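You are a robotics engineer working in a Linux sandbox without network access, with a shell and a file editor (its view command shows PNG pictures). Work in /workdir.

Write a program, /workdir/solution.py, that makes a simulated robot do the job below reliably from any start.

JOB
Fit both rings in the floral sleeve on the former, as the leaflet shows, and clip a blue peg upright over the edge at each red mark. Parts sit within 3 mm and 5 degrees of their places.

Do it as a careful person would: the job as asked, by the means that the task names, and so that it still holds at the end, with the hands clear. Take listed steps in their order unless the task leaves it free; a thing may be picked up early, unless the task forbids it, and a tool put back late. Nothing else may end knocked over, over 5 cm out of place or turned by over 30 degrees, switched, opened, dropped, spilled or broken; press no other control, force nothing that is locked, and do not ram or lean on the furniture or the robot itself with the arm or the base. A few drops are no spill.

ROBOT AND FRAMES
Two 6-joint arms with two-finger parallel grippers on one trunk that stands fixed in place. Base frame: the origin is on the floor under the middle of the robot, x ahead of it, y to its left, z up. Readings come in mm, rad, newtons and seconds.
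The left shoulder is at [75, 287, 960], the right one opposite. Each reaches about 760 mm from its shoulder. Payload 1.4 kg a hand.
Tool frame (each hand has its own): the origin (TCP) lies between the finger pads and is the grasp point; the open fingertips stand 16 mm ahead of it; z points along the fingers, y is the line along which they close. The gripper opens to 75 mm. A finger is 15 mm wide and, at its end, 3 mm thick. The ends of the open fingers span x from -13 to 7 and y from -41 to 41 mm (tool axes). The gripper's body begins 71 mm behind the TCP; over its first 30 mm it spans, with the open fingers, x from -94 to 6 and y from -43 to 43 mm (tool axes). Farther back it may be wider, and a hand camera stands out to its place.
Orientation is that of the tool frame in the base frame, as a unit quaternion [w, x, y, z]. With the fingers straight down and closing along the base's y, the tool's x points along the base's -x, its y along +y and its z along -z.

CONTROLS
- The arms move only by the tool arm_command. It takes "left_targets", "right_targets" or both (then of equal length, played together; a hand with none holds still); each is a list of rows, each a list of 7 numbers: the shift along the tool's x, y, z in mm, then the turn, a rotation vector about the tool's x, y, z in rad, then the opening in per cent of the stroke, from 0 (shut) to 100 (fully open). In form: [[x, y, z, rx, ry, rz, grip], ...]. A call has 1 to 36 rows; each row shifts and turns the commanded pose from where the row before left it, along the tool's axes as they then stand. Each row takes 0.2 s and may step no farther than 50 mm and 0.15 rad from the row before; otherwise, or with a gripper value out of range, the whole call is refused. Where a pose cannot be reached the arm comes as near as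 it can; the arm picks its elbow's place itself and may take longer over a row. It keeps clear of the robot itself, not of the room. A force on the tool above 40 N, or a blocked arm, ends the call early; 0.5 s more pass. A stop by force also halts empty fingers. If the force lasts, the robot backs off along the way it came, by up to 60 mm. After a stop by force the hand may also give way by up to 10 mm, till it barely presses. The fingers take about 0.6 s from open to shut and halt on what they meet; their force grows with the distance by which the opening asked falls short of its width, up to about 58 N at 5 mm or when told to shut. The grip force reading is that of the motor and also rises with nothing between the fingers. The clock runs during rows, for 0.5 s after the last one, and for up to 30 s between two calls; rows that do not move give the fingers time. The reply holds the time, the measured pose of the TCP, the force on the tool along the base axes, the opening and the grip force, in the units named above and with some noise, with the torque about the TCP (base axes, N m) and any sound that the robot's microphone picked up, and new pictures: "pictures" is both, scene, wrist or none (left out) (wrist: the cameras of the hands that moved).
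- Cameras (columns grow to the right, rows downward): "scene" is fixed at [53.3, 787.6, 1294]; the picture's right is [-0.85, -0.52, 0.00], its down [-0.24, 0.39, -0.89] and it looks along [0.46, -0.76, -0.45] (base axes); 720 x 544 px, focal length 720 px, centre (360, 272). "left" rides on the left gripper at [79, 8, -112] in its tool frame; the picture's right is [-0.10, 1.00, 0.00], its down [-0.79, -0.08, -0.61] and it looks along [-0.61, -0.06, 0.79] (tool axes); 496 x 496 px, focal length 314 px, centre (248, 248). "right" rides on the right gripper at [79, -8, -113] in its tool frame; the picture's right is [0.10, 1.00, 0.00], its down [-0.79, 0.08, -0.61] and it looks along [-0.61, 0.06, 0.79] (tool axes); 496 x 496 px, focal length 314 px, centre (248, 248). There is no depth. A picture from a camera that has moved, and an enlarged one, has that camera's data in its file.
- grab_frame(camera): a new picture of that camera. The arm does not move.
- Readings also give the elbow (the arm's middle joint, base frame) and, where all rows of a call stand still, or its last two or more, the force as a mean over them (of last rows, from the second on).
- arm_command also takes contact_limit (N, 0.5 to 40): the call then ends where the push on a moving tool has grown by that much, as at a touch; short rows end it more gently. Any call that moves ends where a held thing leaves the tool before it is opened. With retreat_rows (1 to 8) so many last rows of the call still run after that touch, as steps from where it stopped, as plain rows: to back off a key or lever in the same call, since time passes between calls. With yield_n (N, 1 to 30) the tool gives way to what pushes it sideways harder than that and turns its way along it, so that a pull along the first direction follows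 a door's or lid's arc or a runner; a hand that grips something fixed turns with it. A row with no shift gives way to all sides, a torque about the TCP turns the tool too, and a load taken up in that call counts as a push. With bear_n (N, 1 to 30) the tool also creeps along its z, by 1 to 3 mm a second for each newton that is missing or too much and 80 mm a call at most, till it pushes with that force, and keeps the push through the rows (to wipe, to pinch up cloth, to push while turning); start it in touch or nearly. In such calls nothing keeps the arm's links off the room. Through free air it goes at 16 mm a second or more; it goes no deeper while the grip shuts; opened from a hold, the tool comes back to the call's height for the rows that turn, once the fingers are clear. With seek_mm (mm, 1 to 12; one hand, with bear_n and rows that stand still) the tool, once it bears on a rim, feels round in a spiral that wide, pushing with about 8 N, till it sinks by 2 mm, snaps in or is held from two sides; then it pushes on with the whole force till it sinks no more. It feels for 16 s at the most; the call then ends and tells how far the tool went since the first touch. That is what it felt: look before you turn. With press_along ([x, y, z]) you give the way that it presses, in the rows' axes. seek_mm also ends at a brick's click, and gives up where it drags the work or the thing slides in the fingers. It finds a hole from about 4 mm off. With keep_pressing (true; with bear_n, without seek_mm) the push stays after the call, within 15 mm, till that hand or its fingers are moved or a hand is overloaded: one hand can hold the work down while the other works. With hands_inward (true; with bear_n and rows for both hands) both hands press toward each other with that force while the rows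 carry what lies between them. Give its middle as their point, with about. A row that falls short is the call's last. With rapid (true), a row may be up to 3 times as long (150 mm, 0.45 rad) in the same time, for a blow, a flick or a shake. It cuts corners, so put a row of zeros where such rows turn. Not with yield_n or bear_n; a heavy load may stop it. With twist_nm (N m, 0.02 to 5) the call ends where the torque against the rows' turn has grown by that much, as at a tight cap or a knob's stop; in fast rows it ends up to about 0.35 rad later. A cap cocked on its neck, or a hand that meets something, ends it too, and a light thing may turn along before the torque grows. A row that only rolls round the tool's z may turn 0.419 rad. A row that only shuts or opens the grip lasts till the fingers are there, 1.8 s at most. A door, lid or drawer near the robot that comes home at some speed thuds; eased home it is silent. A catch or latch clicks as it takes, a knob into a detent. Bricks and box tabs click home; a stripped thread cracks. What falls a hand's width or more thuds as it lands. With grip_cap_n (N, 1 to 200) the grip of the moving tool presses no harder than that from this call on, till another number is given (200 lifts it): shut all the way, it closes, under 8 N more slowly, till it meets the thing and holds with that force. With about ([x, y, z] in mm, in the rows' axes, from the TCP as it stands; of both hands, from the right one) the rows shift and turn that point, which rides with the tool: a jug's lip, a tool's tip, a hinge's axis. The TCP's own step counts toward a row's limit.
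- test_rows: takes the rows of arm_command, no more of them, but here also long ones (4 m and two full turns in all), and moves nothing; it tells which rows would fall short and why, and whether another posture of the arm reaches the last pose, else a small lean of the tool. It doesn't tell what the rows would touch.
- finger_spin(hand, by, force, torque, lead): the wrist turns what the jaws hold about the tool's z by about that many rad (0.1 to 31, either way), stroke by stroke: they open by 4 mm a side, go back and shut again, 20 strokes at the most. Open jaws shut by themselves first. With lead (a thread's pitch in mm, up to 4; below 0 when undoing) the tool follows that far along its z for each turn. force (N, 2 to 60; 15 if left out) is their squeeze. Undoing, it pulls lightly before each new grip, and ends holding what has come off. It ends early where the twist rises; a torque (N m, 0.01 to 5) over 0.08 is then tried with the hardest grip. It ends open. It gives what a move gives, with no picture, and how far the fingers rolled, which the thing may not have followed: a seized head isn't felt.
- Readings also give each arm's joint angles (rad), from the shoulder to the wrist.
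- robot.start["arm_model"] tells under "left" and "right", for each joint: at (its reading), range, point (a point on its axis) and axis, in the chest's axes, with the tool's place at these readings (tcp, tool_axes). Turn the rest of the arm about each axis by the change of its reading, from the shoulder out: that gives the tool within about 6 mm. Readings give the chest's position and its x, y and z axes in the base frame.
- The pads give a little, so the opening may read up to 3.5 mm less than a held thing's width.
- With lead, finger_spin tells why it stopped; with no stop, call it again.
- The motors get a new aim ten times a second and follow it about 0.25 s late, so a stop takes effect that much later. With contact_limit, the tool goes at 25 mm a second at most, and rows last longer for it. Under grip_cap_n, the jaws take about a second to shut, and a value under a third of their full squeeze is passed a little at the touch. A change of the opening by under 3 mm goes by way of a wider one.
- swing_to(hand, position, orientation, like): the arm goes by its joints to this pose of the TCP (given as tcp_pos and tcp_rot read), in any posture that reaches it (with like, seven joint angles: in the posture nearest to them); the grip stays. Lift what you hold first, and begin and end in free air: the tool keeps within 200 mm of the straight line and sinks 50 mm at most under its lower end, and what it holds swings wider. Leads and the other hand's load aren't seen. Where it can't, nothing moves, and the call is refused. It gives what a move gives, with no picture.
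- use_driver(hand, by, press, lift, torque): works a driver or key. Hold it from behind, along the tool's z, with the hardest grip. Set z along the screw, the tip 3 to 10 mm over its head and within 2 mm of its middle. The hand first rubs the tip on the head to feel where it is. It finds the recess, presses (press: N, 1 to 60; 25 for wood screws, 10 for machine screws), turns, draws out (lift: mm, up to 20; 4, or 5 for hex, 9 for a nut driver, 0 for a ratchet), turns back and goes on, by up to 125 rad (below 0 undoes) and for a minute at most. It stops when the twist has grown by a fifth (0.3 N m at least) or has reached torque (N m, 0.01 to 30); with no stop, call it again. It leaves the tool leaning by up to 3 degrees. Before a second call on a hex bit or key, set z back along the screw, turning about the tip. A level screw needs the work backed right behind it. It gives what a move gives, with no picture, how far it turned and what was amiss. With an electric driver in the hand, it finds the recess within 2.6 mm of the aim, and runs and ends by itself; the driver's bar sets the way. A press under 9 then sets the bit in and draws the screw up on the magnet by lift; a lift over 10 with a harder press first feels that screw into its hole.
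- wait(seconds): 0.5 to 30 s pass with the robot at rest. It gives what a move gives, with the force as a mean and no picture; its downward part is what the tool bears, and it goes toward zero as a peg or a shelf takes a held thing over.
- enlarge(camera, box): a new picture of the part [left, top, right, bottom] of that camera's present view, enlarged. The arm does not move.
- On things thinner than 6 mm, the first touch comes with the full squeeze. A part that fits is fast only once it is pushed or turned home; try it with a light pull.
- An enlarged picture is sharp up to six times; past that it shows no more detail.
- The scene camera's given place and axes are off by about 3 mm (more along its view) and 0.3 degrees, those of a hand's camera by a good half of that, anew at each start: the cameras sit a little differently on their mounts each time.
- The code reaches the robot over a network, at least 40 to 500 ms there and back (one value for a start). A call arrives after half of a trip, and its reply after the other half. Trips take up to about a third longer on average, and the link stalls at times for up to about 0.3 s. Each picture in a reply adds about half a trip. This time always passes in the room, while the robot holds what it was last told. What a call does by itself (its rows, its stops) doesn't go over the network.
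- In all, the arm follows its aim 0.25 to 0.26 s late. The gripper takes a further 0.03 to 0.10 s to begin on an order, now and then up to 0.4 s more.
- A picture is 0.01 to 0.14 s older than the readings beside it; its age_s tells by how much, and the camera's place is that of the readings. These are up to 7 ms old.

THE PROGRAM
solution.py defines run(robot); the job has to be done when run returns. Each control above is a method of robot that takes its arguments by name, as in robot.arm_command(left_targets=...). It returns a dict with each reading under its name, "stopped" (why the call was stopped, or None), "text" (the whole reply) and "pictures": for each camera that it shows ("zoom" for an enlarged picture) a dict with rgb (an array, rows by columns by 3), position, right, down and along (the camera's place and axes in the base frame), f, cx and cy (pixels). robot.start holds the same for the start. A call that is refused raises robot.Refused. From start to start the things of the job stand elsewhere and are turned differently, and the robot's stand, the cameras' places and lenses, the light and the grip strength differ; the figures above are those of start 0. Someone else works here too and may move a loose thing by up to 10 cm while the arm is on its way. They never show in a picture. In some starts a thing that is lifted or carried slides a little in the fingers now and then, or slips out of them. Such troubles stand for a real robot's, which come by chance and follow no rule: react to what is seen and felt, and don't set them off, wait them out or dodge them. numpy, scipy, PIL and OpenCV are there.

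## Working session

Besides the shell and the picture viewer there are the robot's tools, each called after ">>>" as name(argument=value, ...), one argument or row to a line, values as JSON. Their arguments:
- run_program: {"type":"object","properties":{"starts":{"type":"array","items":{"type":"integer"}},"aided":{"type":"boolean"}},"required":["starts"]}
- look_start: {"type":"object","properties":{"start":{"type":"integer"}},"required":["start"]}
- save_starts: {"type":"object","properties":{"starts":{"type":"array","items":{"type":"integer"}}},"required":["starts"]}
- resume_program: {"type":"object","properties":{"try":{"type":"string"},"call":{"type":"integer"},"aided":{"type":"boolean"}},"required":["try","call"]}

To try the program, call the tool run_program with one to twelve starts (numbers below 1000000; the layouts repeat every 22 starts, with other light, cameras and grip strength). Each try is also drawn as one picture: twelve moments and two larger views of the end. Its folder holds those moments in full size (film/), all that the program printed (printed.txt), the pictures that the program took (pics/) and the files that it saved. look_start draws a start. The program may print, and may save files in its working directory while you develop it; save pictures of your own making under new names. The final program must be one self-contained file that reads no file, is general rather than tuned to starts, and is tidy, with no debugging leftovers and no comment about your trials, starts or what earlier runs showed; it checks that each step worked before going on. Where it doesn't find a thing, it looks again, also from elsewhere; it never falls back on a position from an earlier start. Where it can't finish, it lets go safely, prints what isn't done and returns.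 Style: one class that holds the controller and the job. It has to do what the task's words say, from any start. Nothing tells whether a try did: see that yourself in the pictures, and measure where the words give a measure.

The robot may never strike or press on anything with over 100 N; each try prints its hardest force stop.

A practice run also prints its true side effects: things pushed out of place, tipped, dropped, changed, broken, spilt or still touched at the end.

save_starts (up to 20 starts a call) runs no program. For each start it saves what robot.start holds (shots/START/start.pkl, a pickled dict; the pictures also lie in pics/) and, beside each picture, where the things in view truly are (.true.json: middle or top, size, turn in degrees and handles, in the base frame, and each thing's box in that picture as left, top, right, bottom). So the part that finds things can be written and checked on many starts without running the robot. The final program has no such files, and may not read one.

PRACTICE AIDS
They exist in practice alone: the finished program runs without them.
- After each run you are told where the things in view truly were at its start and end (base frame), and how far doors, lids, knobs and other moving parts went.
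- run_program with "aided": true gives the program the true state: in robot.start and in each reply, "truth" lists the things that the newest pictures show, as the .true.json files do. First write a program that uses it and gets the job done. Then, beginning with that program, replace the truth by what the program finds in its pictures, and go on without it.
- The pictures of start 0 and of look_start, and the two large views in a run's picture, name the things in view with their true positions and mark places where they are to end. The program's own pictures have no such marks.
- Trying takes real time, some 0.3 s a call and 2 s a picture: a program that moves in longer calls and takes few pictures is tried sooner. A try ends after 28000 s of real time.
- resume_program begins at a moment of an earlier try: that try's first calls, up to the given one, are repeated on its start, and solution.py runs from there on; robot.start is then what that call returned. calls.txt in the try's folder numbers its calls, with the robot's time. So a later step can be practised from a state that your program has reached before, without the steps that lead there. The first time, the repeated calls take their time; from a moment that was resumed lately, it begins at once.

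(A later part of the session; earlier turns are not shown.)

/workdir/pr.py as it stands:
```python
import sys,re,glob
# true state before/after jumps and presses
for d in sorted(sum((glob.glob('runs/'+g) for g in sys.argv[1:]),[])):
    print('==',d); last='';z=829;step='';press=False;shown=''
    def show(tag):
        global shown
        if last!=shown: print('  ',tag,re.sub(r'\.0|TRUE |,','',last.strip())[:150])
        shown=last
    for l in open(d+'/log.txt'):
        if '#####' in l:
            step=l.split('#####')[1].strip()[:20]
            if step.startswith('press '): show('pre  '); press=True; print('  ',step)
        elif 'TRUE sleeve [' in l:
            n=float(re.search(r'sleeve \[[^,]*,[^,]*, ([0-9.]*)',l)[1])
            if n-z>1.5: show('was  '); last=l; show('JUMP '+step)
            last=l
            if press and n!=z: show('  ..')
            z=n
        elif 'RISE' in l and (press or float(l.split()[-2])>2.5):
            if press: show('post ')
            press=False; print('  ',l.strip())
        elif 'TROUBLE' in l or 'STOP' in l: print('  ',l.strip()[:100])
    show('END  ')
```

>>> run_program(
  starts=[14,10,12,6],
  aided=true,
)

```text
start 14: the program ran to its end; ended at 440 s after 374 calls; force stops 0; side effects: pg peg5 on the floor; picture: runs/046_start14/film.png
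truly, at the start (base frame, mm): plain ring middle [579.0, 235.0, 767.0], turned -90.0 degrees; floral sleeve middle [684.0, 80.0, 807.0], turned -90.0 degrees; spoked ring middle [679.0, -350.0, 773.0], turned -90.0 degrees; blue peg middle [512.0, -246.0, 806.0], turned 0.0 degrees; blue peg middle [512.0, -277.0, 806.0], turned 0.0 degrees; blue peg middle [512.0, -308.0, 806.0], turned 0.0 degrees; blue peg middle [512.0, -339.0, 806.0], turned 0.0 degrees; blue peg middle [512.0, -370.0, 806.0], turned 0.0 degrees; blue peg middle [512.0, -401.0, 806.0], turned 0.0 degrees; blue peg middle [512.0, -432.0, 806.0], turned 0.0 degrees; blue peg middle [512.0, -463.0, 806.0], turned 0.0 degrees; blue peg middle [512.0, -494.0, 806.0], turned 0.0 degrees; blue peg lever middle [504.0, -494.0, 803.0], turned to 9.7 degrees (shut 0.0, open 15.0); blue peg lever middle [504.0, -463.0, 803.0], turned to 9.7 degrees (shut 0.0, open 15.0); blue peg lever middle [504.0, -432.0, 803.0], turned to 9.7 degrees (shut 0.0, open 15.0); blue peg lever middle [504.0, -401.0, 803.0], turned to 9.7 degrees (shut 0.0, open 15.0)
truly, at the end (base frame, mm): floral sleeve middle [684.0, -110.0, 830.0], turned -8.0 degrees; spoked ring middle [685.0, -109.0, 888.0], turned 34.0 degrees; blue peg middle [512.0, -246.0, 807.0], turned 0.0 degrees; blue peg middle [512.0, -277.0, 807.0], turned 0.0 degrees; blue peg middle [456.0, -308.0, 758.0], turned 1.0 degrees; blue peg middle [664.0, -34.0, 908.0], turned -14.0 degrees; blue peg middle [718.0, -39.0, 905.0], turned 163.0 degrees; blue peg middle [755.0, -76.0, 907.0], turned 130.0 degrees; blue peg middle [759.0, -131.0, 907.0], turned 69.0 degrees; blue peg middle [729.0, -174.0, 906.0], turned 5.0 degrees; blue peg lever middle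 [504.0, -277.0, 804.0], turned to 9.3 degrees (shut 0.0, open 15.0); blue peg lever middle [504.0, -246.0, 804.0], turned to 9.3 degrees (shut 0.0, open 15.0); blue peg lever middle [461.0, -308.0, 753.0], turned to -0.0 degrees (shut 0.0, open 15.0); blue peg lever middle [666.0, -41.0, 905.0], turned to 10.3 degrees (shut 0.0, open 15.0); blue peg lever middle [725.0, -167.0, 903.0], turned to 11.4 degrees (shut 0.0, open 15.0); blue peg lever middle [714.0, -46.0, 902.0], turned to 10.4 degrees (shut 0.0, open 15.0)
truly, parts that move: blue peg lever turns from 0 (shut) to 15 (open) degrees: 9.7 at the start, 9.7 to 9.7 on the way, 9.7 at the end; blue peg lever turns from 0 (shut) to 15 (open) degrees: 9.7 at the start, 9.7 to 9.7 on the way, 9.7 at the end; blue peg lever turns from 0 (shut) to 15 (open) degrees: 9.7 at the start, 9.5 to 9.7 on the way, 9.5 at the end; blue peg lever turns from 0 (shut) to 15 (open) degrees: 9.7 at the start, 9.6 to 9.7 on the way, 9.6 at the end; blue peg lever turns from 0 (shut) to 15 (open) degrees: 9.7 at the start, 9.5 to 9.7 on the way, 9.5 at the end; blue peg lever turns from 0 (shut) to 15 (open) degrees: 9.7 at the start, 9.5 to 9.7 on the way, 9.5 at the end; blue peg lever turns from 0 (shut) to 15 (open) degrees: 9.7 at the start, 9.5 to 9.7 on the way, 9.5 at the end; blue peg lever turns from 0 (shut) to 15 (open) degrees: 9.7 at the start, 9.5 to 9.7 on the way, 9.5 at the end
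clip_peg: a peg is not in its place
clip_peg: a peg is not in its place
clip_peg: the fingers missed the peg
clip_peg: a peg is not in its place
clip_peg: a peg is not in its place
clip_peg: a peg is not in its place
a peg is not in its place

start 10: the program ran to its end; ended at 963 s after 628 calls; force stops 0; side effects: none; picture: runs/046_start10/film.png
truly, at the start (base frame, mm): plain ring middle [429.0, 235.0, 767.0], turned -90.0 degrees; floral sleeve middle [534.0, 80.0, 807.0], turned -90.0 degrees; spoked ring middle [529.0, -350.0, 773.0], turned -90.0 degrees; blue peg middle [362.0, -246.0, 806.0], turned 0.0 degrees; blue peg middle [362.0, -277.0, 806.0], turned 0.0 degrees; blue peg middle [362.0, -308.0, 806.0], turned 0.0 degrees; blue peg middle [362.0, -339.0, 806.0], turned 0.0 degrees; blue peg middle [362.0, -370.0, 806.0], turned 0.0 degrees; blue peg middle [362.0, -401.0, 806.0], turned 0.0 degrees; blue peg middle [362.0, -432.0, 806.0], turned 0.0 degrees; blue peg middle [362.0, -463.0, 806.0], turned 0.0 degrees; blue peg middle [362.0, -494.0, 806.0], turned 0.0 degrees; blue peg lever middle [354.0, -494.0, 803.0], turned to 9.7 degrees (shut 0.0, open 15.0); blue peg lever middle [354.0, -463.0, 803.0], turned to 9.7 degrees (shut 0.0, open 15.0); blue peg lever middle [354.0, -432.0, 803.0], turned to 9.7 degrees (shut 0.0, open 15.0); blue peg lever middle [354.0, -401.0, 803.0], turned to 9.7 degrees (shut 0.0, open 15.0)
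truly, at the end (base frame, mm): floral sleeve middle [535.0, -109.0, 831.0], turned -130.0 degrees; spoked ring middle [535.0, -109.0, 888.0], turned -90.0 degrees; blue peg middle [475.0, -59.0, 909.0], turned 33.0 degrees; blue peg middle [521.0, -33.0, 907.0], turned 171.0 degrees; blue peg middle [574.0, -43.0, 909.0], turned 134.0 degrees; blue peg middle [607.0, -84.0, 911.0], turned 80.0 degrees; blue peg middle [606.0, -138.0, 913.0], turned 49.0 degrees; blue peg middle [573.0, -177.0, 911.0], turned -146.0 degrees; blue peg middle [498.0, -213.0, 769.0], turned 47.0 degrees; blue peg middle [509.0, -229.0, 755.0], turned 24.0 degrees; blue peg middle [410.0, -204.0, 761.0], turned -145.0 degrees; blue peg lever middle [481.0, -64.0, 906.0], turned to 10.2 degrees (shut 0.0, open 15.0); blue peg lever middle [523.0, -40.0, 904.0], turned to 9.4 degrees (shut 0.0, open 15.0); blue peg lever middle [570.0, -50.0, 906.0], turned to 7.9 degrees (shut 0.0, open 15.0); blue peg lever middle [600.0, -87.0, 908.0], turned to 7.6 degrees (shut 0.0, open 15.0); blue peg lever middle [599.0, -136.0, 910.0], turned to 7.9 degrees (shut 0.0, open 15.0)
truly, parts that move: blue peg lever turns from 0 (shut) to 15 (open) degrees: 9.7 at the start, 9.6 to 9.7 on the way, 9.6 at the end; blue peg lever turns from 0 (shut) to 15 (open) degrees: 9.7 at the start, 9.5 to 9.7 on the way, 9.5 at the end; blue peg lever turns from 0 (shut) to 15 (open) degrees: 9.7 at the start, 9.5 to 9.7 on the way, 9.5 at the end; blue peg lever turns from 0 (shut) to 15 (open) degrees: 9.7 at the start, 9.5 to 9.7 on the way, 9.5 at the end; blue peg lever turns from 0 (shut) to 15 (open) degrees: 9.7 at the start, 9.5 to 9.7 on the way, 9.5 at the end; blue peg lever turns from 0 (shut) to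 15 (open) degrees: 9.7 at the start, 9.6 to 9.7 on the way, 9.6 at the end; blue peg lever turns from 0 (shut) to 15 (open) degrees: 9.7 at the start, 9.5 to 9.7 on the way, 9.5 at the end; blue peg lever turns from 0 (shut) to 15 (open) degrees: 9.7 at the start, 9.5 to 9.7 on the way, 9.5 at the end
an arm was stopped: stopped in row 1 (left hand): the arm was blocked (hand on something outside); the commanded pose is now the measured one

start 12: the program ran to its end; ended at 875 s after 643 calls; force stops 0; side effects: none; picture: runs/046_start12/film.png
truly, at the start (base frame, mm): plain ring middle [579.0, 385.0, 767.0], turned -90.0 degrees; floral sleeve middle [684.0, 230.0, 807.0], turned -90.0 degrees; spoked ring middle [679.0, -200.0, 773.0], turned -90.0 degrees; blue peg middle [512.0, -96.0, 806.0], turned 0.0 degrees; blue peg middle [512.0, -127.0, 806.0], turned 0.0 degrees; blue peg middle [512.0, -158.0, 806.0], turned 0.0 degrees; blue peg middle [512.0, -189.0, 806.0], turned 0.0 degrees; blue peg middle [512.0, -220.0, 806.0], turned 0.0 degrees; blue peg middle [512.0, -251.0, 806.0], turned 0.0 degrees; blue peg middle [512.0, -282.0, 806.0], turned 0.0 degrees; blue peg middle [512.0, -313.0, 806.0], turned 0.0 degrees; blue peg middle [512.0, -344.0, 806.0], turned 0.0 degrees; blue peg lever middle [504.0, -96.0, 803.0], turned to 9.7 degrees (shut 0.0, open 15.0); blue peg lever middle [504.0, -344.0, 803.0], turned to 9.7 degrees (shut 0.0, open 15.0); blue peg lever middle [504.0, -127.0, 803.0], turned to 9.7 degrees (shut 0.0, open 15.0); blue peg lever middle [504.0, -313.0, 803.0], turned to 9.7 degrees (shut 0.0, open 15.0)
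truly, at the end (base frame, mm): plain ring middle [684.0, 41.0, 775.0], turned -148.0 degrees; floral sleeve middle [688.0, 40.0, 834.0], turned -130.0 degrees; spoked ring middle [686.0, 41.0, 889.0], turned -92.0 degrees; blue peg middle [559.0, -54.0, 755.0], turned 22.0 degrees; blue peg middle [758.0, 13.0, 920.0], turned 16.0 degrees; blue peg middle [699.0, 193.0, 757.0], turned -21.0 degrees; blue peg middle [520.0, 187.0, 757.0], turned 50.0 degrees; blue peg middle [743.0, 190.0, 761.0], turned 76.0 degrees; blue peg middle [760.0, 65.0, 921.0], turned 65.0 degrees; blue peg middle [724.0, -27.0, 919.0], turned -59.0 degrees; blue peg middle [673.0, -36.0, 919.0], turned -171.0 degrees; blue peg middle [532.0, 23.0, 757.0], turned -125.0 degrees; blue peg lever middle [674.0, -29.0, 916.0], turned to 1.9 degrees (shut 0.0, open 15.0); blue peg lever middle [753.0, 63.0, 917.0], turned to 1.9 degrees (shut 0.0, open 15.0); blue peg lever middle [721.0, -21.0, 915.0], turned to 2.0 degrees (shut 0.0, open 15.0); blue peg lever middle [752.0, 15.0, 916.0], turned to 2.0 degrees (shut 0.0, open 15.0)
truly, parts that move: blue peg lever turns from 0 (shut) to 15 (open) degrees: 9.7 at the start, 9.5 to 9.7 on the way, 9.5 at the end; blue peg lever turns from 0 (shut) to 15 (open) degrees: 9.7 at the start, 9.6 to 9.7 on the way, 9.6 at the end; blue peg lever turns from 0 (shut) to 15 (open) degrees: 9.7 at the start, 9.6 to 9.7 on the way, 9.6 at the end; blue peg lever turns from 0 (shut) to 15 (open) degrees: 9.7 at the start, 9.6 to 9.7 on the way, 9.6 at the end; blue peg lever turns from 0 (shut) to 15 (open) degrees: 9.7 at the start, 9.6 to 9.7 on the way, 9.6 at the end; blue peg lever turns from 0 (shut) to 15 (open) degrees: 9.7 at the start, 9.5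 to 9.7 on the way, 9.5 at the end; blue peg lever turns from 0 (shut) to 15 (open) degrees: 9.7 at the start, 9.6 to 9.7 on the way, 9.6 at the end; blue peg lever turns from 0 (shut) to 15 (open) degrees: 9.7 at the start, 9.5 to 9.7 on the way, 9.5 at the end
clip_peg: a peg is not in its place
clip_peg: a peg is not in its place
clip_peg: a peg is not in its place
clip_peg: a peg is not in its place
a peg is not in its place

start 6: the program ran to its end; ended at 493 s after 346 calls; force stops 0; side effects: none; picture: runs/046_start6/film.png
truly, at the start (base frame, mm): plain ring middle [529.0, 285.0, 767.0], turned -90.0 degrees; floral sleeve middle [634.0, 130.0, 807.0], turned -90.0 degrees; spoked ring middle [629.0, -300.0, 773.0], turned -90.0 degrees; blue peg middle [462.0, -196.0, 806.0], turned 0.0 degrees; blue peg middle [462.0, -227.0, 806.0], turned 0.0 degrees; blue peg middle [462.0, -258.0, 806.0], turned 0.0 degrees; blue peg middle [462.0, -289.0, 806.0], turned 0.0 degrees; blue peg middle [462.0, -320.0, 806.0], turned 0.0 degrees; blue peg middle [462.0, -351.0, 806.0], turned 0.0 degrees; blue peg middle [462.0, -382.0, 806.0], turned 0.0 degrees; blue peg middle [462.0, -413.0, 806.0], turned 0.0 degrees; blue peg middle [462.0, -444.0, 806.0], turned 0.0 degrees; blue peg lever middle [454.0, -444.0, 803.0], turned to 9.7 degrees (shut 0.0, open 15.0); blue peg lever middle [454.0, -413.0, 803.0], turned to 9.7 degrees (shut 0.0, open 15.0); blue peg lever middle [454.0, -382.0, 803.0], turned to 9.7 degrees (shut 0.0, open 15.0); blue peg lever middle [454.0, -351.0, 803.0], turned to 9.7 degrees (shut 0.0, open 15.0)
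truly, at the end (base frame, mm): plain ring middle [634.0, -59.0, 775.0], turned -26.0 degrees; floral sleeve middle [634.0, -59.0, 830.0], turned -11.0 degrees; spoked ring middle [635.0, -59.0, 888.0], turned 29.0 degrees; blue peg middle [462.0, -196.0, 806.0], turned 0.0 degrees; blue peg middle [462.0, -227.0, 806.0], turned 0.0 degrees; blue peg middle [462.0, -258.0, 806.0], turned 0.0 degrees; blue peg middle [509.0, -12.0, 757.0], turned 68.0 degrees; blue peg middle [623.0, 18.0, 910.0], turned -177.0 degrees; blue peg middle [674.0, 8.0, 907.0], turned 143.0 degrees; blue peg middle [707.0, -32.0, 908.0], turned -62.0 degrees; blue peg middle [708.0, -84.0, 908.0], turned -111.0 degrees; blue peg middle [675.0, -126.0, 909.0], turned -152.0 degrees; blue peg lever middle [624.0, 11.0, 907.0], turned to 9.3 degrees (shut 0.0, open 15.0); blue peg lever middle [670.0, 1.0, 904.0], turned to 8.9 degrees (shut 0.0, open 15.0); blue peg lever middle [700.0, -35.0, 905.0], turned to 8.4 degrees (shut 0.0, open 15.0); blue peg lever middle [671.0, -119.0, 906.0], turned to 9.8 degrees (shut 0.0, open 15.0)
truly, parts that move: blue peg lever turns from 0 (shut) to 15 (open) degrees: 9.7 at the start, 9.5 to 9.7 on the way, 9.5 at the end; blue peg lever turns from 0 (shut) to 15 (open) degrees: 9.7 at the start, 9.5 to 9.7 on the way, 9.5 at the end; blue peg lever turns from 0 (shut) to 15 (open) degrees: 9.7 at the start, 9.5 to 9.7 on the way, 9.5 at the end; blue peg lever turns from 0 (shut) to 15 (open) degrees: 9.7 at the start, 9.5 to 9.7 on the way, 9.5 at the end; blue peg lever turns from 0 (shut) to 15 (open) degrees: 9.7 at the start, 9.5 to 9.7 on the way, 9.5 at the end; blue peg lever turns from 0 (shut) to 15 (open) degrees: 9.7 at the start, 9.5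 to 9.7 on the way, 9.5 at the end; blue peg lever turns from 0 (shut) to 15 (open) degrees: 9.7 at the start, 9.5 to 9.7 on the way, 9.5 at the end; blue peg lever turns from 0 (shut) to 15 (open) degrees: 9.7 at the start, 9.5 to 9.7 on the way, 9.5 at the end
clip_peg: a peg is not in its place
clip_peg: a peg is not in its place
clip_peg: a peg is not in its place
clip_peg: a peg is not in its place
a peg is not in its place
```

```bash
cd /workdir; python3 pr.py '046*' | cut -c1-170; for d in runs/046*; do echo $d; grep -E "PUSH" $d/log.txt | cut -c1-330; done
```

```text
== runs/046_start10
   was   [313 t428] sleeve [532 -110 830] ring [ 534. -109.  888.] 0:+2.5 4:-0.5 5:+0.5 6:+1.5 7:-0.5 8:+0.5
   JUMP clip_peg right 0 [314 t431] sleeve [531 -111 835] ring [ 533. -109.  889.] 0:+7.5 4:+5.5 5:+4.5 6:+4.5 7:+1.5 8:+3.5
   [318 t435] RISE 6.62 2.36
   press sleeve
     .. [328 t452] sleeve [531 -111 833] ring [ 533. -110.  889.] 0:+7.5 4:+4.5 5:+4.5 6:+4.5 7:+2.5 8:+4.5
   [335 t469] RISE 4.91 0.91
   press sleeve
     .. [345 t486] sleeve [533 -109 830] ring [ 533. -109.  888.] 0:+4.5 4:+2.5 5:+2.5 6:+2.5 7:+0.5 8:+3.5
   [352 t503] RISE 0.12 1.45
   [365 t519] RISE 2.57 0.36
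   was   [392 t561] sleeve [532 -108 831] ring [ 533. -109.  888.] 0:+1.5 1:+0.5 4:+5.5 5:+4.5 6:+3.5 7:+1.5 8:+4.5
   JUMP clip_peg right 1 [393 t563] sleeve [530 -109 838] ring [ 533. -110.  889.] 0:+7.5 1:+8.5 4:+14.5 5:+15.5 6:+6.5 7:+3.5 8:+7.5
   [397 t567] RISE 9.17 3.59
   press sleeve
     .. [409 t586] sleeve [530 -109 837] ring [ 533. -109.  889.] 0:+6.5 1:+5.5 4:+14.5 5:+15.5 6:+6.5 7:+3.5 8:+6.5
     .. [410 t588] sleeve [533 -108 830] ring [ 533. -109.  888.] 0:+3.5 1:+0.5 5:-0.5 6:+4.5 7:+2.5 8:+5.5
     .. [412 t595] sleeve [533 -108 831] ring [ 533. -109.  888.] 0:+4.5 1:+0.5 6:+4.5 7:+2.5 8:+5.5
   [417 t605] RISE 2.31 1.08
   was   [445 t650] sleeve [535 -109 831] ring [ 535. -109.  888.] 0:+4.5 1:+0.5 2:+1.5 6:+4.5 7:+2.5 8:+6.5
   JUMP clip_peg right 2 [446 t653] sleeve [532 -110 836] ring [ 535. -109.  889.] 0:+5.5 1:+3.5 2:+7.5 6:+19.5 7:+6.5 8:+7.5
   [450 t657] RISE 8.02 2.85
   pre   [447 t654] sleeve [532 -110 836] ring [ 535. -109.  889.] 0:+5.5 1:+3.5 2:+7.5 6:+19.5 7:+7.5 8:+7.5
   press sleeve
     .. [461 t676] sleeve [535 -109 830] ring [ 535. -109.  888.] 0:+4.5 1:+2.5 2:+6.5 6:-1.5 7:+5.5 8:+7.5
     .. [462 t681] sleeve [535 -109 831] ring [ 535. -109.  888.] 0:+4.5 1:+2.5 2:+7.5 6:-1.5 7:+5.5 8:+7.5
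   post  [463 t683] sleeve [535 -109 831] ring [ 535. -109.  888.] 0:+4.5 1:+3.5 2:+7.5 7:+5.5 8:+7.5
   [468 t693] RISE 5.04 1.26
   press sleeve
     .. [478 t711] sleeve [535 -109 830] ring [ 535. -109.  888.] 0:+4.5 1:+2.5 2:+7.5 7:+5.5 8:+7.5
   post  [479 t712] sleeve [535 -109 830] ring [ 535. -109.  889.] 0:+4.5 1:+2.5 2:+7.5 7:+5.5 8:+7.5
   [486 t729] RISE 1.82 1.19
   [522 t779] RISE 2.78 0.8
   [522 t779] RISE 2.78 0.8
   pre   [518 t775] sleeve [535 -110 832] ring [ 535. -109.  888.] 0:+5.5 1:+3.5 2:+1.5 3:+3.5 7:+6.5 8:+8.5
   press sleeve
     .. [534 t799] sleeve [535 -109 831] ring [ 535. -109.  888.] 0:+5.5 1:+3.5 2:+1.5 3:+3.5 7:+5.5 8:+8.5
   [541 t816] RISE 2.29 0.92
   press sleeve
   post  [552 t835] sleeve [535 -109 831] ring [ 535. -109.  888.] 0:+5.5 1:+3.5 2:+1.5 3:+3.5 7:+5.5 8:+7.5
   [559 t851] RISE 1.99 1.15
   press sleeve
     .. [569 t870] sleeve [535 -109 830] ring [ 535. -109.  888.] 0:+5.5 1:+3.5 2:+1.5 3:+3.5 7:+5.5 8:+7.5
   [576 t886] RISE 1.93 1.31
   press sleeve
   post  [587 t905] sleeve [535 -109 830] ring [ 535. -109.  888.] 0:+5.5 1:+3.5 2:+1.5 3:+4.5 7:+5.5 8:+7.5
   [594 t922] RISE 1.97 1.32
   [627 t962] STOP time_s: 961.6
   END   [627 t960] sleeve [535 -109 831] ring [ 535. -109.  888.] 0:+5.5 1:+3.5 2:+1.5 3:+3.5 7:+5.5 8:+7.5
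== runs/046_start12
   was   [525 t662] sleeve [685 42 832] ring [685.  40. 889.] 0:+2.5 1:+3.5 2:+2.5 3:+1.5 4:+3.5 5:+3.5 6:+3.5 7:+1.5 8:+1.5
   JUMP clip_peg right 3 [526 t663] sleeve [686 40 844] ring [685.  41. 888.] 0:+15.5 1:+16.5 2:+13.5 3:+14.5 4:+16.5 5:+16.5 6:+17.5 7:+14.5 8:+15.5
   [530 t666] RISE 15.56 0.71
   press sleeve
     .. [541 t685] sleeve [686 39 835] ring [685.  41. 889.] 0:+12.5 1:+13.5 6:+14.5 7:+14.5 8:+14.5
   [548 t702] RISE 7.73 2.55
   press sleeve
     .. [559 t721] sleeve [687 39 834] ring [685.  41. 889.] 0:+15.5 6:+14.5 7:+14.5 8:+14.5
   post  [560 t726] sleeve [687 39 834] ring [685.  41. 889.] 0:+15.5 6:+14.5 7:+14.5 8:+15.5
   [566 t737] RISE 5.53 2.0
   press sleeve
   post  [576 t755] sleeve [687 40 834] ring [686.  41. 889.] 0:+15.5 6:+14.5 7:+13.5 8:+14.5
   [583 t772] RISE 5.26 1.51
   press sleeve
   post  [594 t795] sleeve [688 40 834] ring [686.  41. 889.] 0:+15.5 6:+14.5 7:+13.5 8:+14.5
   [600 t807] RISE 5.19 1.23
   press sleeve
   [623 t852] TROUBLE a peg is not in its place
   [629 t858] TROUBLE a peg is not in its place
   [635 t864] TROUBLE a peg is not in its place
   [641 t871] TROUBLE a peg is not in its place
   END   [612 t827] sleeve [688 40 834] ring [686.  41. 889.] 0:+15.5 6:+13.5 7:+13.5 8:+14.5
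== runs/046_start14
   [251 t300] TROUBLE a peg is not in its place
   [297 t362] TROUBLE a peg is not in its place
   [353 t422] TROUBLE the fingers missed the peg
   [360 t427] TROUBLE a peg is not in its place
   [366 t432] TROUBLE a peg is not in its place
   [372 t437] TROUBLE a peg is not in its place
   END   [355 t423] sleeve [684 -110 830] ring [ 685. -109.  888.] 4:+0.5 5:+1.5 6:+1.5 7:-0.5 8:+2.5
== runs/046_start6
   was   [299 t420] sleeve [634 -59 829] ring [635. -59. 888.] 0:+0.5 4:-1.5 5:+0.5 6:+1.5 7:+0.5 8:+0.5
   JUMP clip_peg right 0 [300 t424] sleeve [633 -60 837] ring [635. -57. 889.] 0:+7.5 4:+7.5 5:+6.5 6:+5.5 7:+3.5 8:+4.5
   [304 t428] RISE 8.01 3.24
   press sleeve
     .. [314 t445] sleeve [633 -60 836] ring [635. -57. 889.] 0:+6.5 4:+7.5 5:+6.5 6:+5.5 7:+3.5 8:+3.5
     .. [315 t446] sleeve [634 -59 830] ring [635. -59. 888.] 4:+3.5 5:+2.5 6:+2.5 7:+1.5 8:+4.5
   [322 t463] RISE 1.2 1.4
   [326 t470] TROUBLE a peg is not in its place
   [332 t476] TROUBLE a peg is not in its place
   [338 t482] TROUBLE a peg is not in its place
   [344 t489] TROUBLE a peg is not in its place
runs/046_start10
[605 t938] PUSH 4 left est 20.1 true nan > nan 1.0/0.3:1.6(nan) 1.5/0.5:9.2(nan) 2.0/-0.9:12.7(nan) 2.5/0.3:20.3(nan) 3.0/0.6:26.3(nan) 3.5/0.8:31.9(nan)
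runs/046_start12
runs/046_start14
runs/046_start6
```

```bash
cd /workdir && cat > rel.py <<'EOF'
import glob,re,os,sys,numpy as np
def parse(l):
    s=np.array(eval(re.search(r'sleeve (\[[^]]*\])',l)[1])); r=np.array(re.search(r'ring \[([^]]*)\]',l)[1].split(),float)
    return s,r,{int(a):float(b) for a,b in re.findall(r' (\d):([+-][0-9.]+)',l)}
ev=[]
for d in sorted(glob.glob('runs/0[3-9]*')):
    if not os.path.exists(d+'/log.txt') or int(d[5:8])<34: continue
    L=open(d+'/log.txt').read().split('\n')
    if not any('TRUE' in l for l in L): continue
    last=None
    for i,l in enumerate(L):
        if '#####' in l:
            step=l.split('#####')[1].split()
            if step[0]=='clip_peg': mark=int(step[2]); hand=step[1]
        if 'TRUE sleeve [' in l: last=parse(l)
        if 'SUNK' in l and step[0] in('clip_peg','EXP') and last:
            n=int(l[1:].split()[0]); e=np.array(re.search(r'up \[([^]]*)\]',l)[1].split(),float)
            nxt=[m for m in L[i+1:i+12] if m.startswith('[')]
            if any(('SUNK' in m or 'settled' in m) and int(m[1:].split()[0])<=n+3 for m in nxt) and step[0]!='EXP': continue
            after=[parse(m) for m in nxt if 'TRUE sleeve [' in m and int(m[1:].split()[0])<=n+2]
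            a=after[-1] if after else last
            ev.append((d[5:],step[0],hand,mark,len(last[2]),last[2].get(mark,np.nan),last[0][2]-829,a[0][2]-last[0][2],*e,np.mean([v for k,v in last[2].items() if k!=mark] or [0])))
E=np.array([e[3:] for e in ev],float); J=E[:,4]>1.5
print(len(E),J.sum())
for n in range(1,10): m=E[:,1]==n; print('n',n,m.sum(),J[m].sum())
big=E[:,1]>=6
for name,c,bins in (('own depth',2,np.arange(-5,5)),('sleeve',3,np.arange(-.5,8)),('side',6,np.arange(-3,3.1,.75)),('ahead',5,np.arange(-3,3.1,.75)),('others',8,np.arange(-3,7))):
    print(name,' '.join(f'{a}:{J[m].sum()}/{m.sum()}' for a,b in zip(bins,bins[1:]) for m in [big&(E[:,c]>=a)&(E[:,c]<b)]))
import collections
c=collections.defaultdict(lambda:[0,0])
for e,j,b in zip(ev,J,big):
    if b: c[e[0][:3]][0]+=j; c[e[0][:3]][1]+=1
print({k:(int(a),b) for k,(a,b) in c.items()})
c=collections.defaultdict(lambda:[0,0])
for e,j,b in zip(ev,J,big):
    if b: c[e[0][9:]][0]+=j; c[e[0][9:]][1]+=1
print({k:(int(a),b) for k,(a,b) in c.items()})
EOF
python3 rel.py; grep -E "EXP|SUNK|TRUE" runs/033_start3/log.txt | sed -n '/EXP/,$p' | cut -c1-170 | head -50; sort -rn toy/rs.txt | head -5; ls toy
```

```text
535 26
n 1 44 0
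n 2 40 0
n 3 40 0
n 4 50 1
n 5 42 0
n 6 119 16
n 7 41 3
n 8 30 1
n 9 129 5
own depth -5:0/3 -4:2/13 -3:3/27 -2:2/39 -1:2/46 0:8/60 1:3/41 2:2/35 3:2/30
sleeve -0.5:1/2 0.5:10/76 1.5:4/73 2.5:3/63 3.5:3/65 4.5:2/23 5.5:2/4 6.5:0/1
side -3.0:0/1 -2.25:0/0 -1.5:1/11 -0.75:6/52 0.0:11/142 0.75:5/89 1.5:2/23 2.25:0/0
ahead -3.0:0/2 -2.25:1/8 -1.5:12/80 -0.75:3/98 0.0:7/97 0.75:1/23 1.5:1/9 2.25:0/0
others -3:0/1 -2:1/27 -1:5/60 0:8/51 1:2/33 2:2/39 3:4/60 4:3/32 5:0/4
{'035': (6, 141), '036': (3, 18), '038': (7, 60), '043': (1, 27), '044': (0, 16), '045': (3, 48), '046': (5, 9)}
{'0': (2, 27), '1': (0, 33), '11': (1, 29), '2': (1, 58), '3': (3, 35), '4': (2, 28), '8': (0, 26), '9': (4, 27), '13': (3, 13), '10': (4, 14), '17': (1, 11), '5': (1, 11), '14': (1, 2), '12': (1, 4), '6': (1, 1)}
[427 t509] ##### EXP 0 2.5
[430 t514] TRUE sleeve [533.0, -108.0, 834.0] ring [ 535. -109.  888.] 0:+5.5 1:+4.5 2:+3.5 3:+5.5 4:+7.5 5:+5.5 6:+4.5 7:+3.5 8:+2.5
[438 t522] SUNK right ahead,side,up [ 0.3 -0.2  0.6] [ 0.2 -1.   0.1] spare 110 trail [  3. -17.  14. -15.   4.  -1.]
[439 t522] TRUE sleeve [533.0, -108.0, 834.0] ring [ 535. -109.  888.] 0:+5.5 1:+4.5 2:+3.5 3:+5.5 4:+7.5 5:+5.5 6:+4.5 7:+3.5 8:+2.5
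[443 t525] TRUE sleeve [533.0, -108.0, 834.0] ring [ 535. -109.  888.] 0:+5.5 1:+5.5 2:+3.5 3:+5.5 4:+7.5 5:+5.5 6:+4.5 7:+3.5 8:+2.5
[443 t525] ##### EXP 0 -2.5
[446 t528] TRUE sleeve [533.0, -108.0, 834.0] ring [ 535. -109.  888.] 0:+5.5 1:+5.5 2:+3.5 3:+5.5 4:+7.5 5:+5.5 6:+4.5 7:+3.5 8:+2.5
[452 t534] SUNK right ahead,side,up [-0.3  1.4  0.2] [ 0.1 -0.6 -0.1] spare 108 trail [  0. -18.  18. -23.   7.  -1.]
[453 t534] TRUE sleeve [533.0, -108.0, 834.0] ring [ 535. -109.  888.] 0:+5.5 1:+5.5 2:+4.5 3:+5.5 4:+7.5 5:+5.5 6:+4.5 7:+3.5 8:+2.5
[457 t538] TRUE sleeve [533.0, -108.0, 834.0] ring [ 535. -109.  888.] 0:+5.5 1:+5.5 2:+4.5 3:+5.5 4:+7.5 5:+5.5 6:+4.5 7:+3.5 8:+2.5
[457 t538] ##### EXP -3 0
[460 t540] TRUE sleeve [533.0, -108.0, 834.0] ring [ 535. -109.  888.] 0:+5.5 1:+5.5 2:+4.5 3:+5.5 4:+7.5 5:+5.5 6:+4.5 7:+3.5 8:+2.5
[464 t545] SUNK right ahead,side,up [-0.2  0.6 -0.3] [ 0.3 -1.8  0.1] spare 116 trail [  4. -13.   5.  -8.   9.  -1.]
[465 t545] TRUE sleeve [533.0, -108.0, 835.0] ring [ 535. -109.  888.] 0:+5.5 1:+5.5 2:+4.5 3:+1.5 4:+7.5 5:+5.5 6:+4.5 7:+3.5 8:+2.5
[469 t548] TRUE sleeve [533.0, -108.0, 835.0] ring [ 535. -109.  888.] 0:+6.5 1:+5.5 2:+4.5 3:+1.5 4:+7.5 5:+5.5 6:+4.5 7:+3.5 8:+2.5
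[469 t548] ##### EXP -3 2
[472 t551] TRUE sleeve [533.0, -108.0, 835.0] ring [ 535. -109.  888.] 0:+6.5 1:+5.5 2:+4.5 3:+1.5 4:+7.5 5:+5.5 6:+4.5 7:+3.5 8:+2.5
[479 t558] SUNK right ahead,side,up [0.3 0.1 2.1] [ 0.6 -1.5 -0.1] spare 115 trail [  1. -13.  14. -16.   3.  -1.]
[480 t558] TRUE sleeve [533.0, -108.0, 835.0] ring [ 535. -109.  888.] 0:+6.5 1:+5.5 2:+4.5 3:+4.5 4:+7.5 5:+5.5 6:+4.5 7:+3.5 8:+2.5
[484 t561] TRUE sleeve [533.0, -108.0, 835.0] ring [ 535. -109.  888.] 0:+6.5 1:+5.5 2:+4.5 3:+4.5 4:+7.5 5:+5.5 6:+5.5 7:+3.5 8:+2.5
[484 t561] ##### EXP -3 -2
[487 t564] TRUE sleeve [533.0, -108.0, 835.0] ring [ 535. -109.  888.] 0:+6.5 1:+5.5 2:+4.5 3:+4.5 4:+7.5 5:+5.5 6:+5.5 7:+3.5 8:+2.5
[493 t570] SUNK right ahead,side,up [ 0.2  2.2 -0.9] [-0.2 -1.2 -0.3] spare 111 trail [  2. -16.  11. -15.  10.  -2.]
[494 t570] TRUE sleeve [533.0, -108.0, 835.0] ring [ 535. -109.  888.] 0:+6.5 1:+5.5 2:+4.5 3:+2.5 4:+8.5 5:+6.5 6:+5.5 7:+3.5 8:+2.5
[498 t574] TRUE sleeve [534.0, -110.0, 837.0] ring [ 535. -109.  888.] 0:+13.5 1:+7.5 2:+5.5 3:+2.5 4:+9.5 5:+8.5 6:+9.5 7:+8.5 8:+7.5
[498 t574] ##### EXP -5 0
[501 t576] TRUE sleeve [534.0, -110.0, 837.0] ring [ 535. -109.  888.] 0:+13.5 1:+7.5 2:+5.5 3:+2.5 4:+9.5 5:+8.5 6:+9.5 7:+8.5 8:+7.5
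[507 t582] SUNK right ahead,side,up [-1.1  0.2  0. ] [ 0.4 -1.3  0.1] spare 118 trail [  4. -15.  14. -22.   6.   1.]
[508 t582] TRUE sleeve [533.0, -112.0, 842.0] ring [ 535. -109.  888.] 0:+16.5 1:+8.5 2:+14.5 3:+0.5 4:+16.5 5:+16.5 6:+22.5 7:+16.5 8:+13.5
[512 t586] TRUE sleeve [535.0, -112.0, 842.0] ring [ 535. -109.  888.] 0:+17.5 1:+12.5 2:+15.5 3:+0.5 4:+16.5 5:+15.5 6:+21.5 7:+16.5 8:+15.5
[512 t586] ##### EXP -5 -2
[515 t589] TRUE sleeve [535.0, -112.0, 842.0] ring [ 535. -109.  888.] 0:+17.5 1:+12.5 2:+15.5 3:+0.5 4:+16.5 5:+15.5 6:+21.5 7:+16.5 8:+15.5
[520 t595] SUNK right ahead,side,up [-0.6  1.4  0.6] [-0.  -1.4 -0.1] spare 113 trail [  5. -16.  17. -24.  10.  -3.]
[521 t595] TRUE sleeve [535.0, -111.0, 842.0] ring [ 535. -109.  888.] 0:+18.5 1:+14.5 2:+17.5 3:+4.5 4:+16.5 5:+14.5 6:+20.5 7:+16.5 8:+14.5
[525 t598] TRUE sleeve [535.0, -111.0, 842.0] ring [ 535. -109.  888.] 0:+18.5 1:+14.5 2:+17.5 3:+4.5 4:+16.5 5:+15.5 6:+21.5 7:+16.5 8:+14.5
[525 t598] ##### EXP -5 2
[528 t601] TRUE sleeve [535.0, -111.0, 842.0] ring [ 535. -109.  888.] 0:+18.5 1:+14.5 2:+17.5 3:+4.5 4:+16.5 5:+15.5 6:+21.5 7:+16.5 8:+14.5
[534 t608] SUNK right ahead,side,up [ 0.9 -1.8  1.9] [ 0.8 -1.6 -0.1] spare 112 trail [  2. -15.  18. -16.   1.  -0.]
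[535 t608] TRUE sleeve [535.0, -109.0, 842.0] ring [ 535. -109.  888.] 0:+18.5 1:+14.5 2:+16.5 3:+4.5 4:+16.5 5:+14.5 6:+20.5 7:+15.5 8:+14.5
[539 t611] TRUE sleeve [535.0, -111.0, 842.0] ring [ 535. -109.  888.] 0:+18.5 1:+14.5 2:+16.5 3:+4.5 4:+16.5 5:+15.5 6:+21.5 7:+16.5 8:+15.5
[539 t611] ##### EXP -7 0
[542 t614] TRUE sleeve [535.0, -111.0, 842.0] ring [ 535. -109.  888.] 0:+18.5 1:+14.5 2:+16.5 3:+4.5 4:+16.5 5:+15.5 6:+21.5 7:+16.5 8:+15.5
[548 t621] SUNK right ahead,side,up [ 1.5 -0.1  1.3] [ 0.8 -1.6  0. ] spare 113 trail [  1. -14.  16. -14.   0.  -0.]
[549 t621] TRUE sleeve [535.0, -111.0, 842.0] ring [ 535. -109.  888.] 0:+18.5 1:+14.5 2:+16.5 3:+0.5 4:+16.5 5:+15.5 6:+20.5 7:+16.5 8:+14.5
[553 t624] TRUE sleeve [535.0, -111.0, 842.0] ring [ 535. -109.  888.] 0:+18.5 1:+14.5 2:+16.5 3:+0.5 4:+16.5 5:+15.5 6:+20.5 7:+16.5 8:+14.5
[553 t624] ##### EXP -9 0
[556 t627] TRUE sleeve [535.0, -111.0, 842.0] ring [ 535. -109.  888.] 0:+18.5 1:+14.5 2:+16.5 3:+0.5 4:+16.5 5:+15.5 6:+20.5 7:+16.5 8:+14.5
[560 t632] SUNK right ahead,side,up [-0.8  0.5 -0.7] [ 0.6 -1.8  0. ] spare 117 trail [ 1. -8.  3. -9.  5. -2.]
[561 t632] TRUE sleeve [535.0, -110.0, 842.0] ring [ 535. -109.  888.] 0:+18.5 1:+14.5 2:+16.5 3:-1.5 4:+16.5 5:+14.5 6:+20.5 7:+16.5 8:+14.5
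[565 t635] TRUE sleeve [535.0, -111.0, 842.0] ring [ 535. -109.  888.] 0:+18.5 1:+14.5 2:+16.5 3:-1.5 4:+16.5 5:+15.5 6:+21.5 7:+16.5 8:+15.5
3 rigid [11.4, 15.4, 16.3] wild 0 early 2 n 3 creep 0.69 {'dt': 0.002, 'solref': 0.004, 'solimp': '0.99 0.999 0.001', 'arm': 5e-06, 'damp': 0.005, 'mu': 0.4, 'mus': 0.8, 'condim': 3, 'cone': 'elliptic', 'imp': 10, 'noslip': 0, 'mpeg': 0.004, 'msl': 0.03, 'hub': 0.005, 'mesh': True, 'th': 0.6, 'seg': 36, 'rseg': 18, 'torque': 0.08, 'ref': 40, 'iters': 100, 'n': 7, 'fl': 0}
2 rigid [1.3, 1.6] wild 0 early 1 n 7 creep 0.31 {'dt': 0.001, 'solref': 0.004, 'solimp': '0.998 0.9995 0.001', 'arm': 5e-06, 'damp': 0.002, 'mu': 0.5, 'mus': 1.2, 'condim': 3, 'cone': 'elliptic', 'imp': 30, 'noslip': 0, 'mpeg': 0.008, 'msl': 0.01, 'hub': 0.005, 'mesh': True, 'th': 1, 'seg': 24, 'rseg': 24, 'torque': 0.11, 'ref': 80, 'iters': 100, 'n': 6, 'fl': 0.005}
1 rigid [2.1] wild 1 early 0 n 8 creep 0.02 {'dt': 0.001, 'solref': 0.002, 'solimp': '0.99 0.999 0.0002', 'arm': 1e-06, 'damp': 0.002, 'mu': 0.3, 'mus': 0.6, 'condim': 4, 'cone': 'elliptic', 'imp': 30, 'noslip': 0, 'mpeg': 0.004, 'msl': 0.03, 'hub': 0.005, 'mesh': False, 'th': 1, 'seg': 36, 'rseg': 18, 'torque': 0.11, 'ref': 80, 'iters': 100, 'n': 6, 'fl': 0}
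1 rigid [2.1] wild 0 early 2 n 3 creep 1.25 {'dt': 0.002, 'solref': 0.004, 'solimp': '0.98 0.999 0.001', 'arm': 5e-06, 'damp': 0.002, 'mu': 0.4, 'mus': 0.6, 'condim': 4, 'cone': 'elliptic', 'imp': 30, 'noslip': 0, 'mpeg': 0.004, 'msl': 0.03, 'hub': 0.02, 'mesh': True, 'th': 1, 'seg': 24, 'rseg': 24, 'torque': 0.08, 'ref': 20, 'iters': 50, 'n': 7, 'fl': 0}
1 rigid [2.1] wild 0 early 2 n 3 creep 0.57 {'dt': 0.001, 'solref': 0.005, 'solimp': '0.95 0.99 0.001', 'arm': 2e-05, 'damp': 0.005, 'mu': 0.5, 'mus': 1.2, 'condim': 4, 'cone': 'elliptic', 'imp': 10, 'noslip': 0, 'mpeg': 0.002, 'msl': 0.01, 'hub': 0.005, 'mesh': True, 'th': 0.6, 'seg': 36, 'rseg': 24, 'torque': 0.08, 'ref': 20, 'iters': 100, 'n': 7, 'fl': 0.005}
MUJOCO_LOG.TXT
a.txt
b.txt
gl.py
rs.py
rs.txt
sc.py
sd.py
toy.py
tr.py
tr2.py
```

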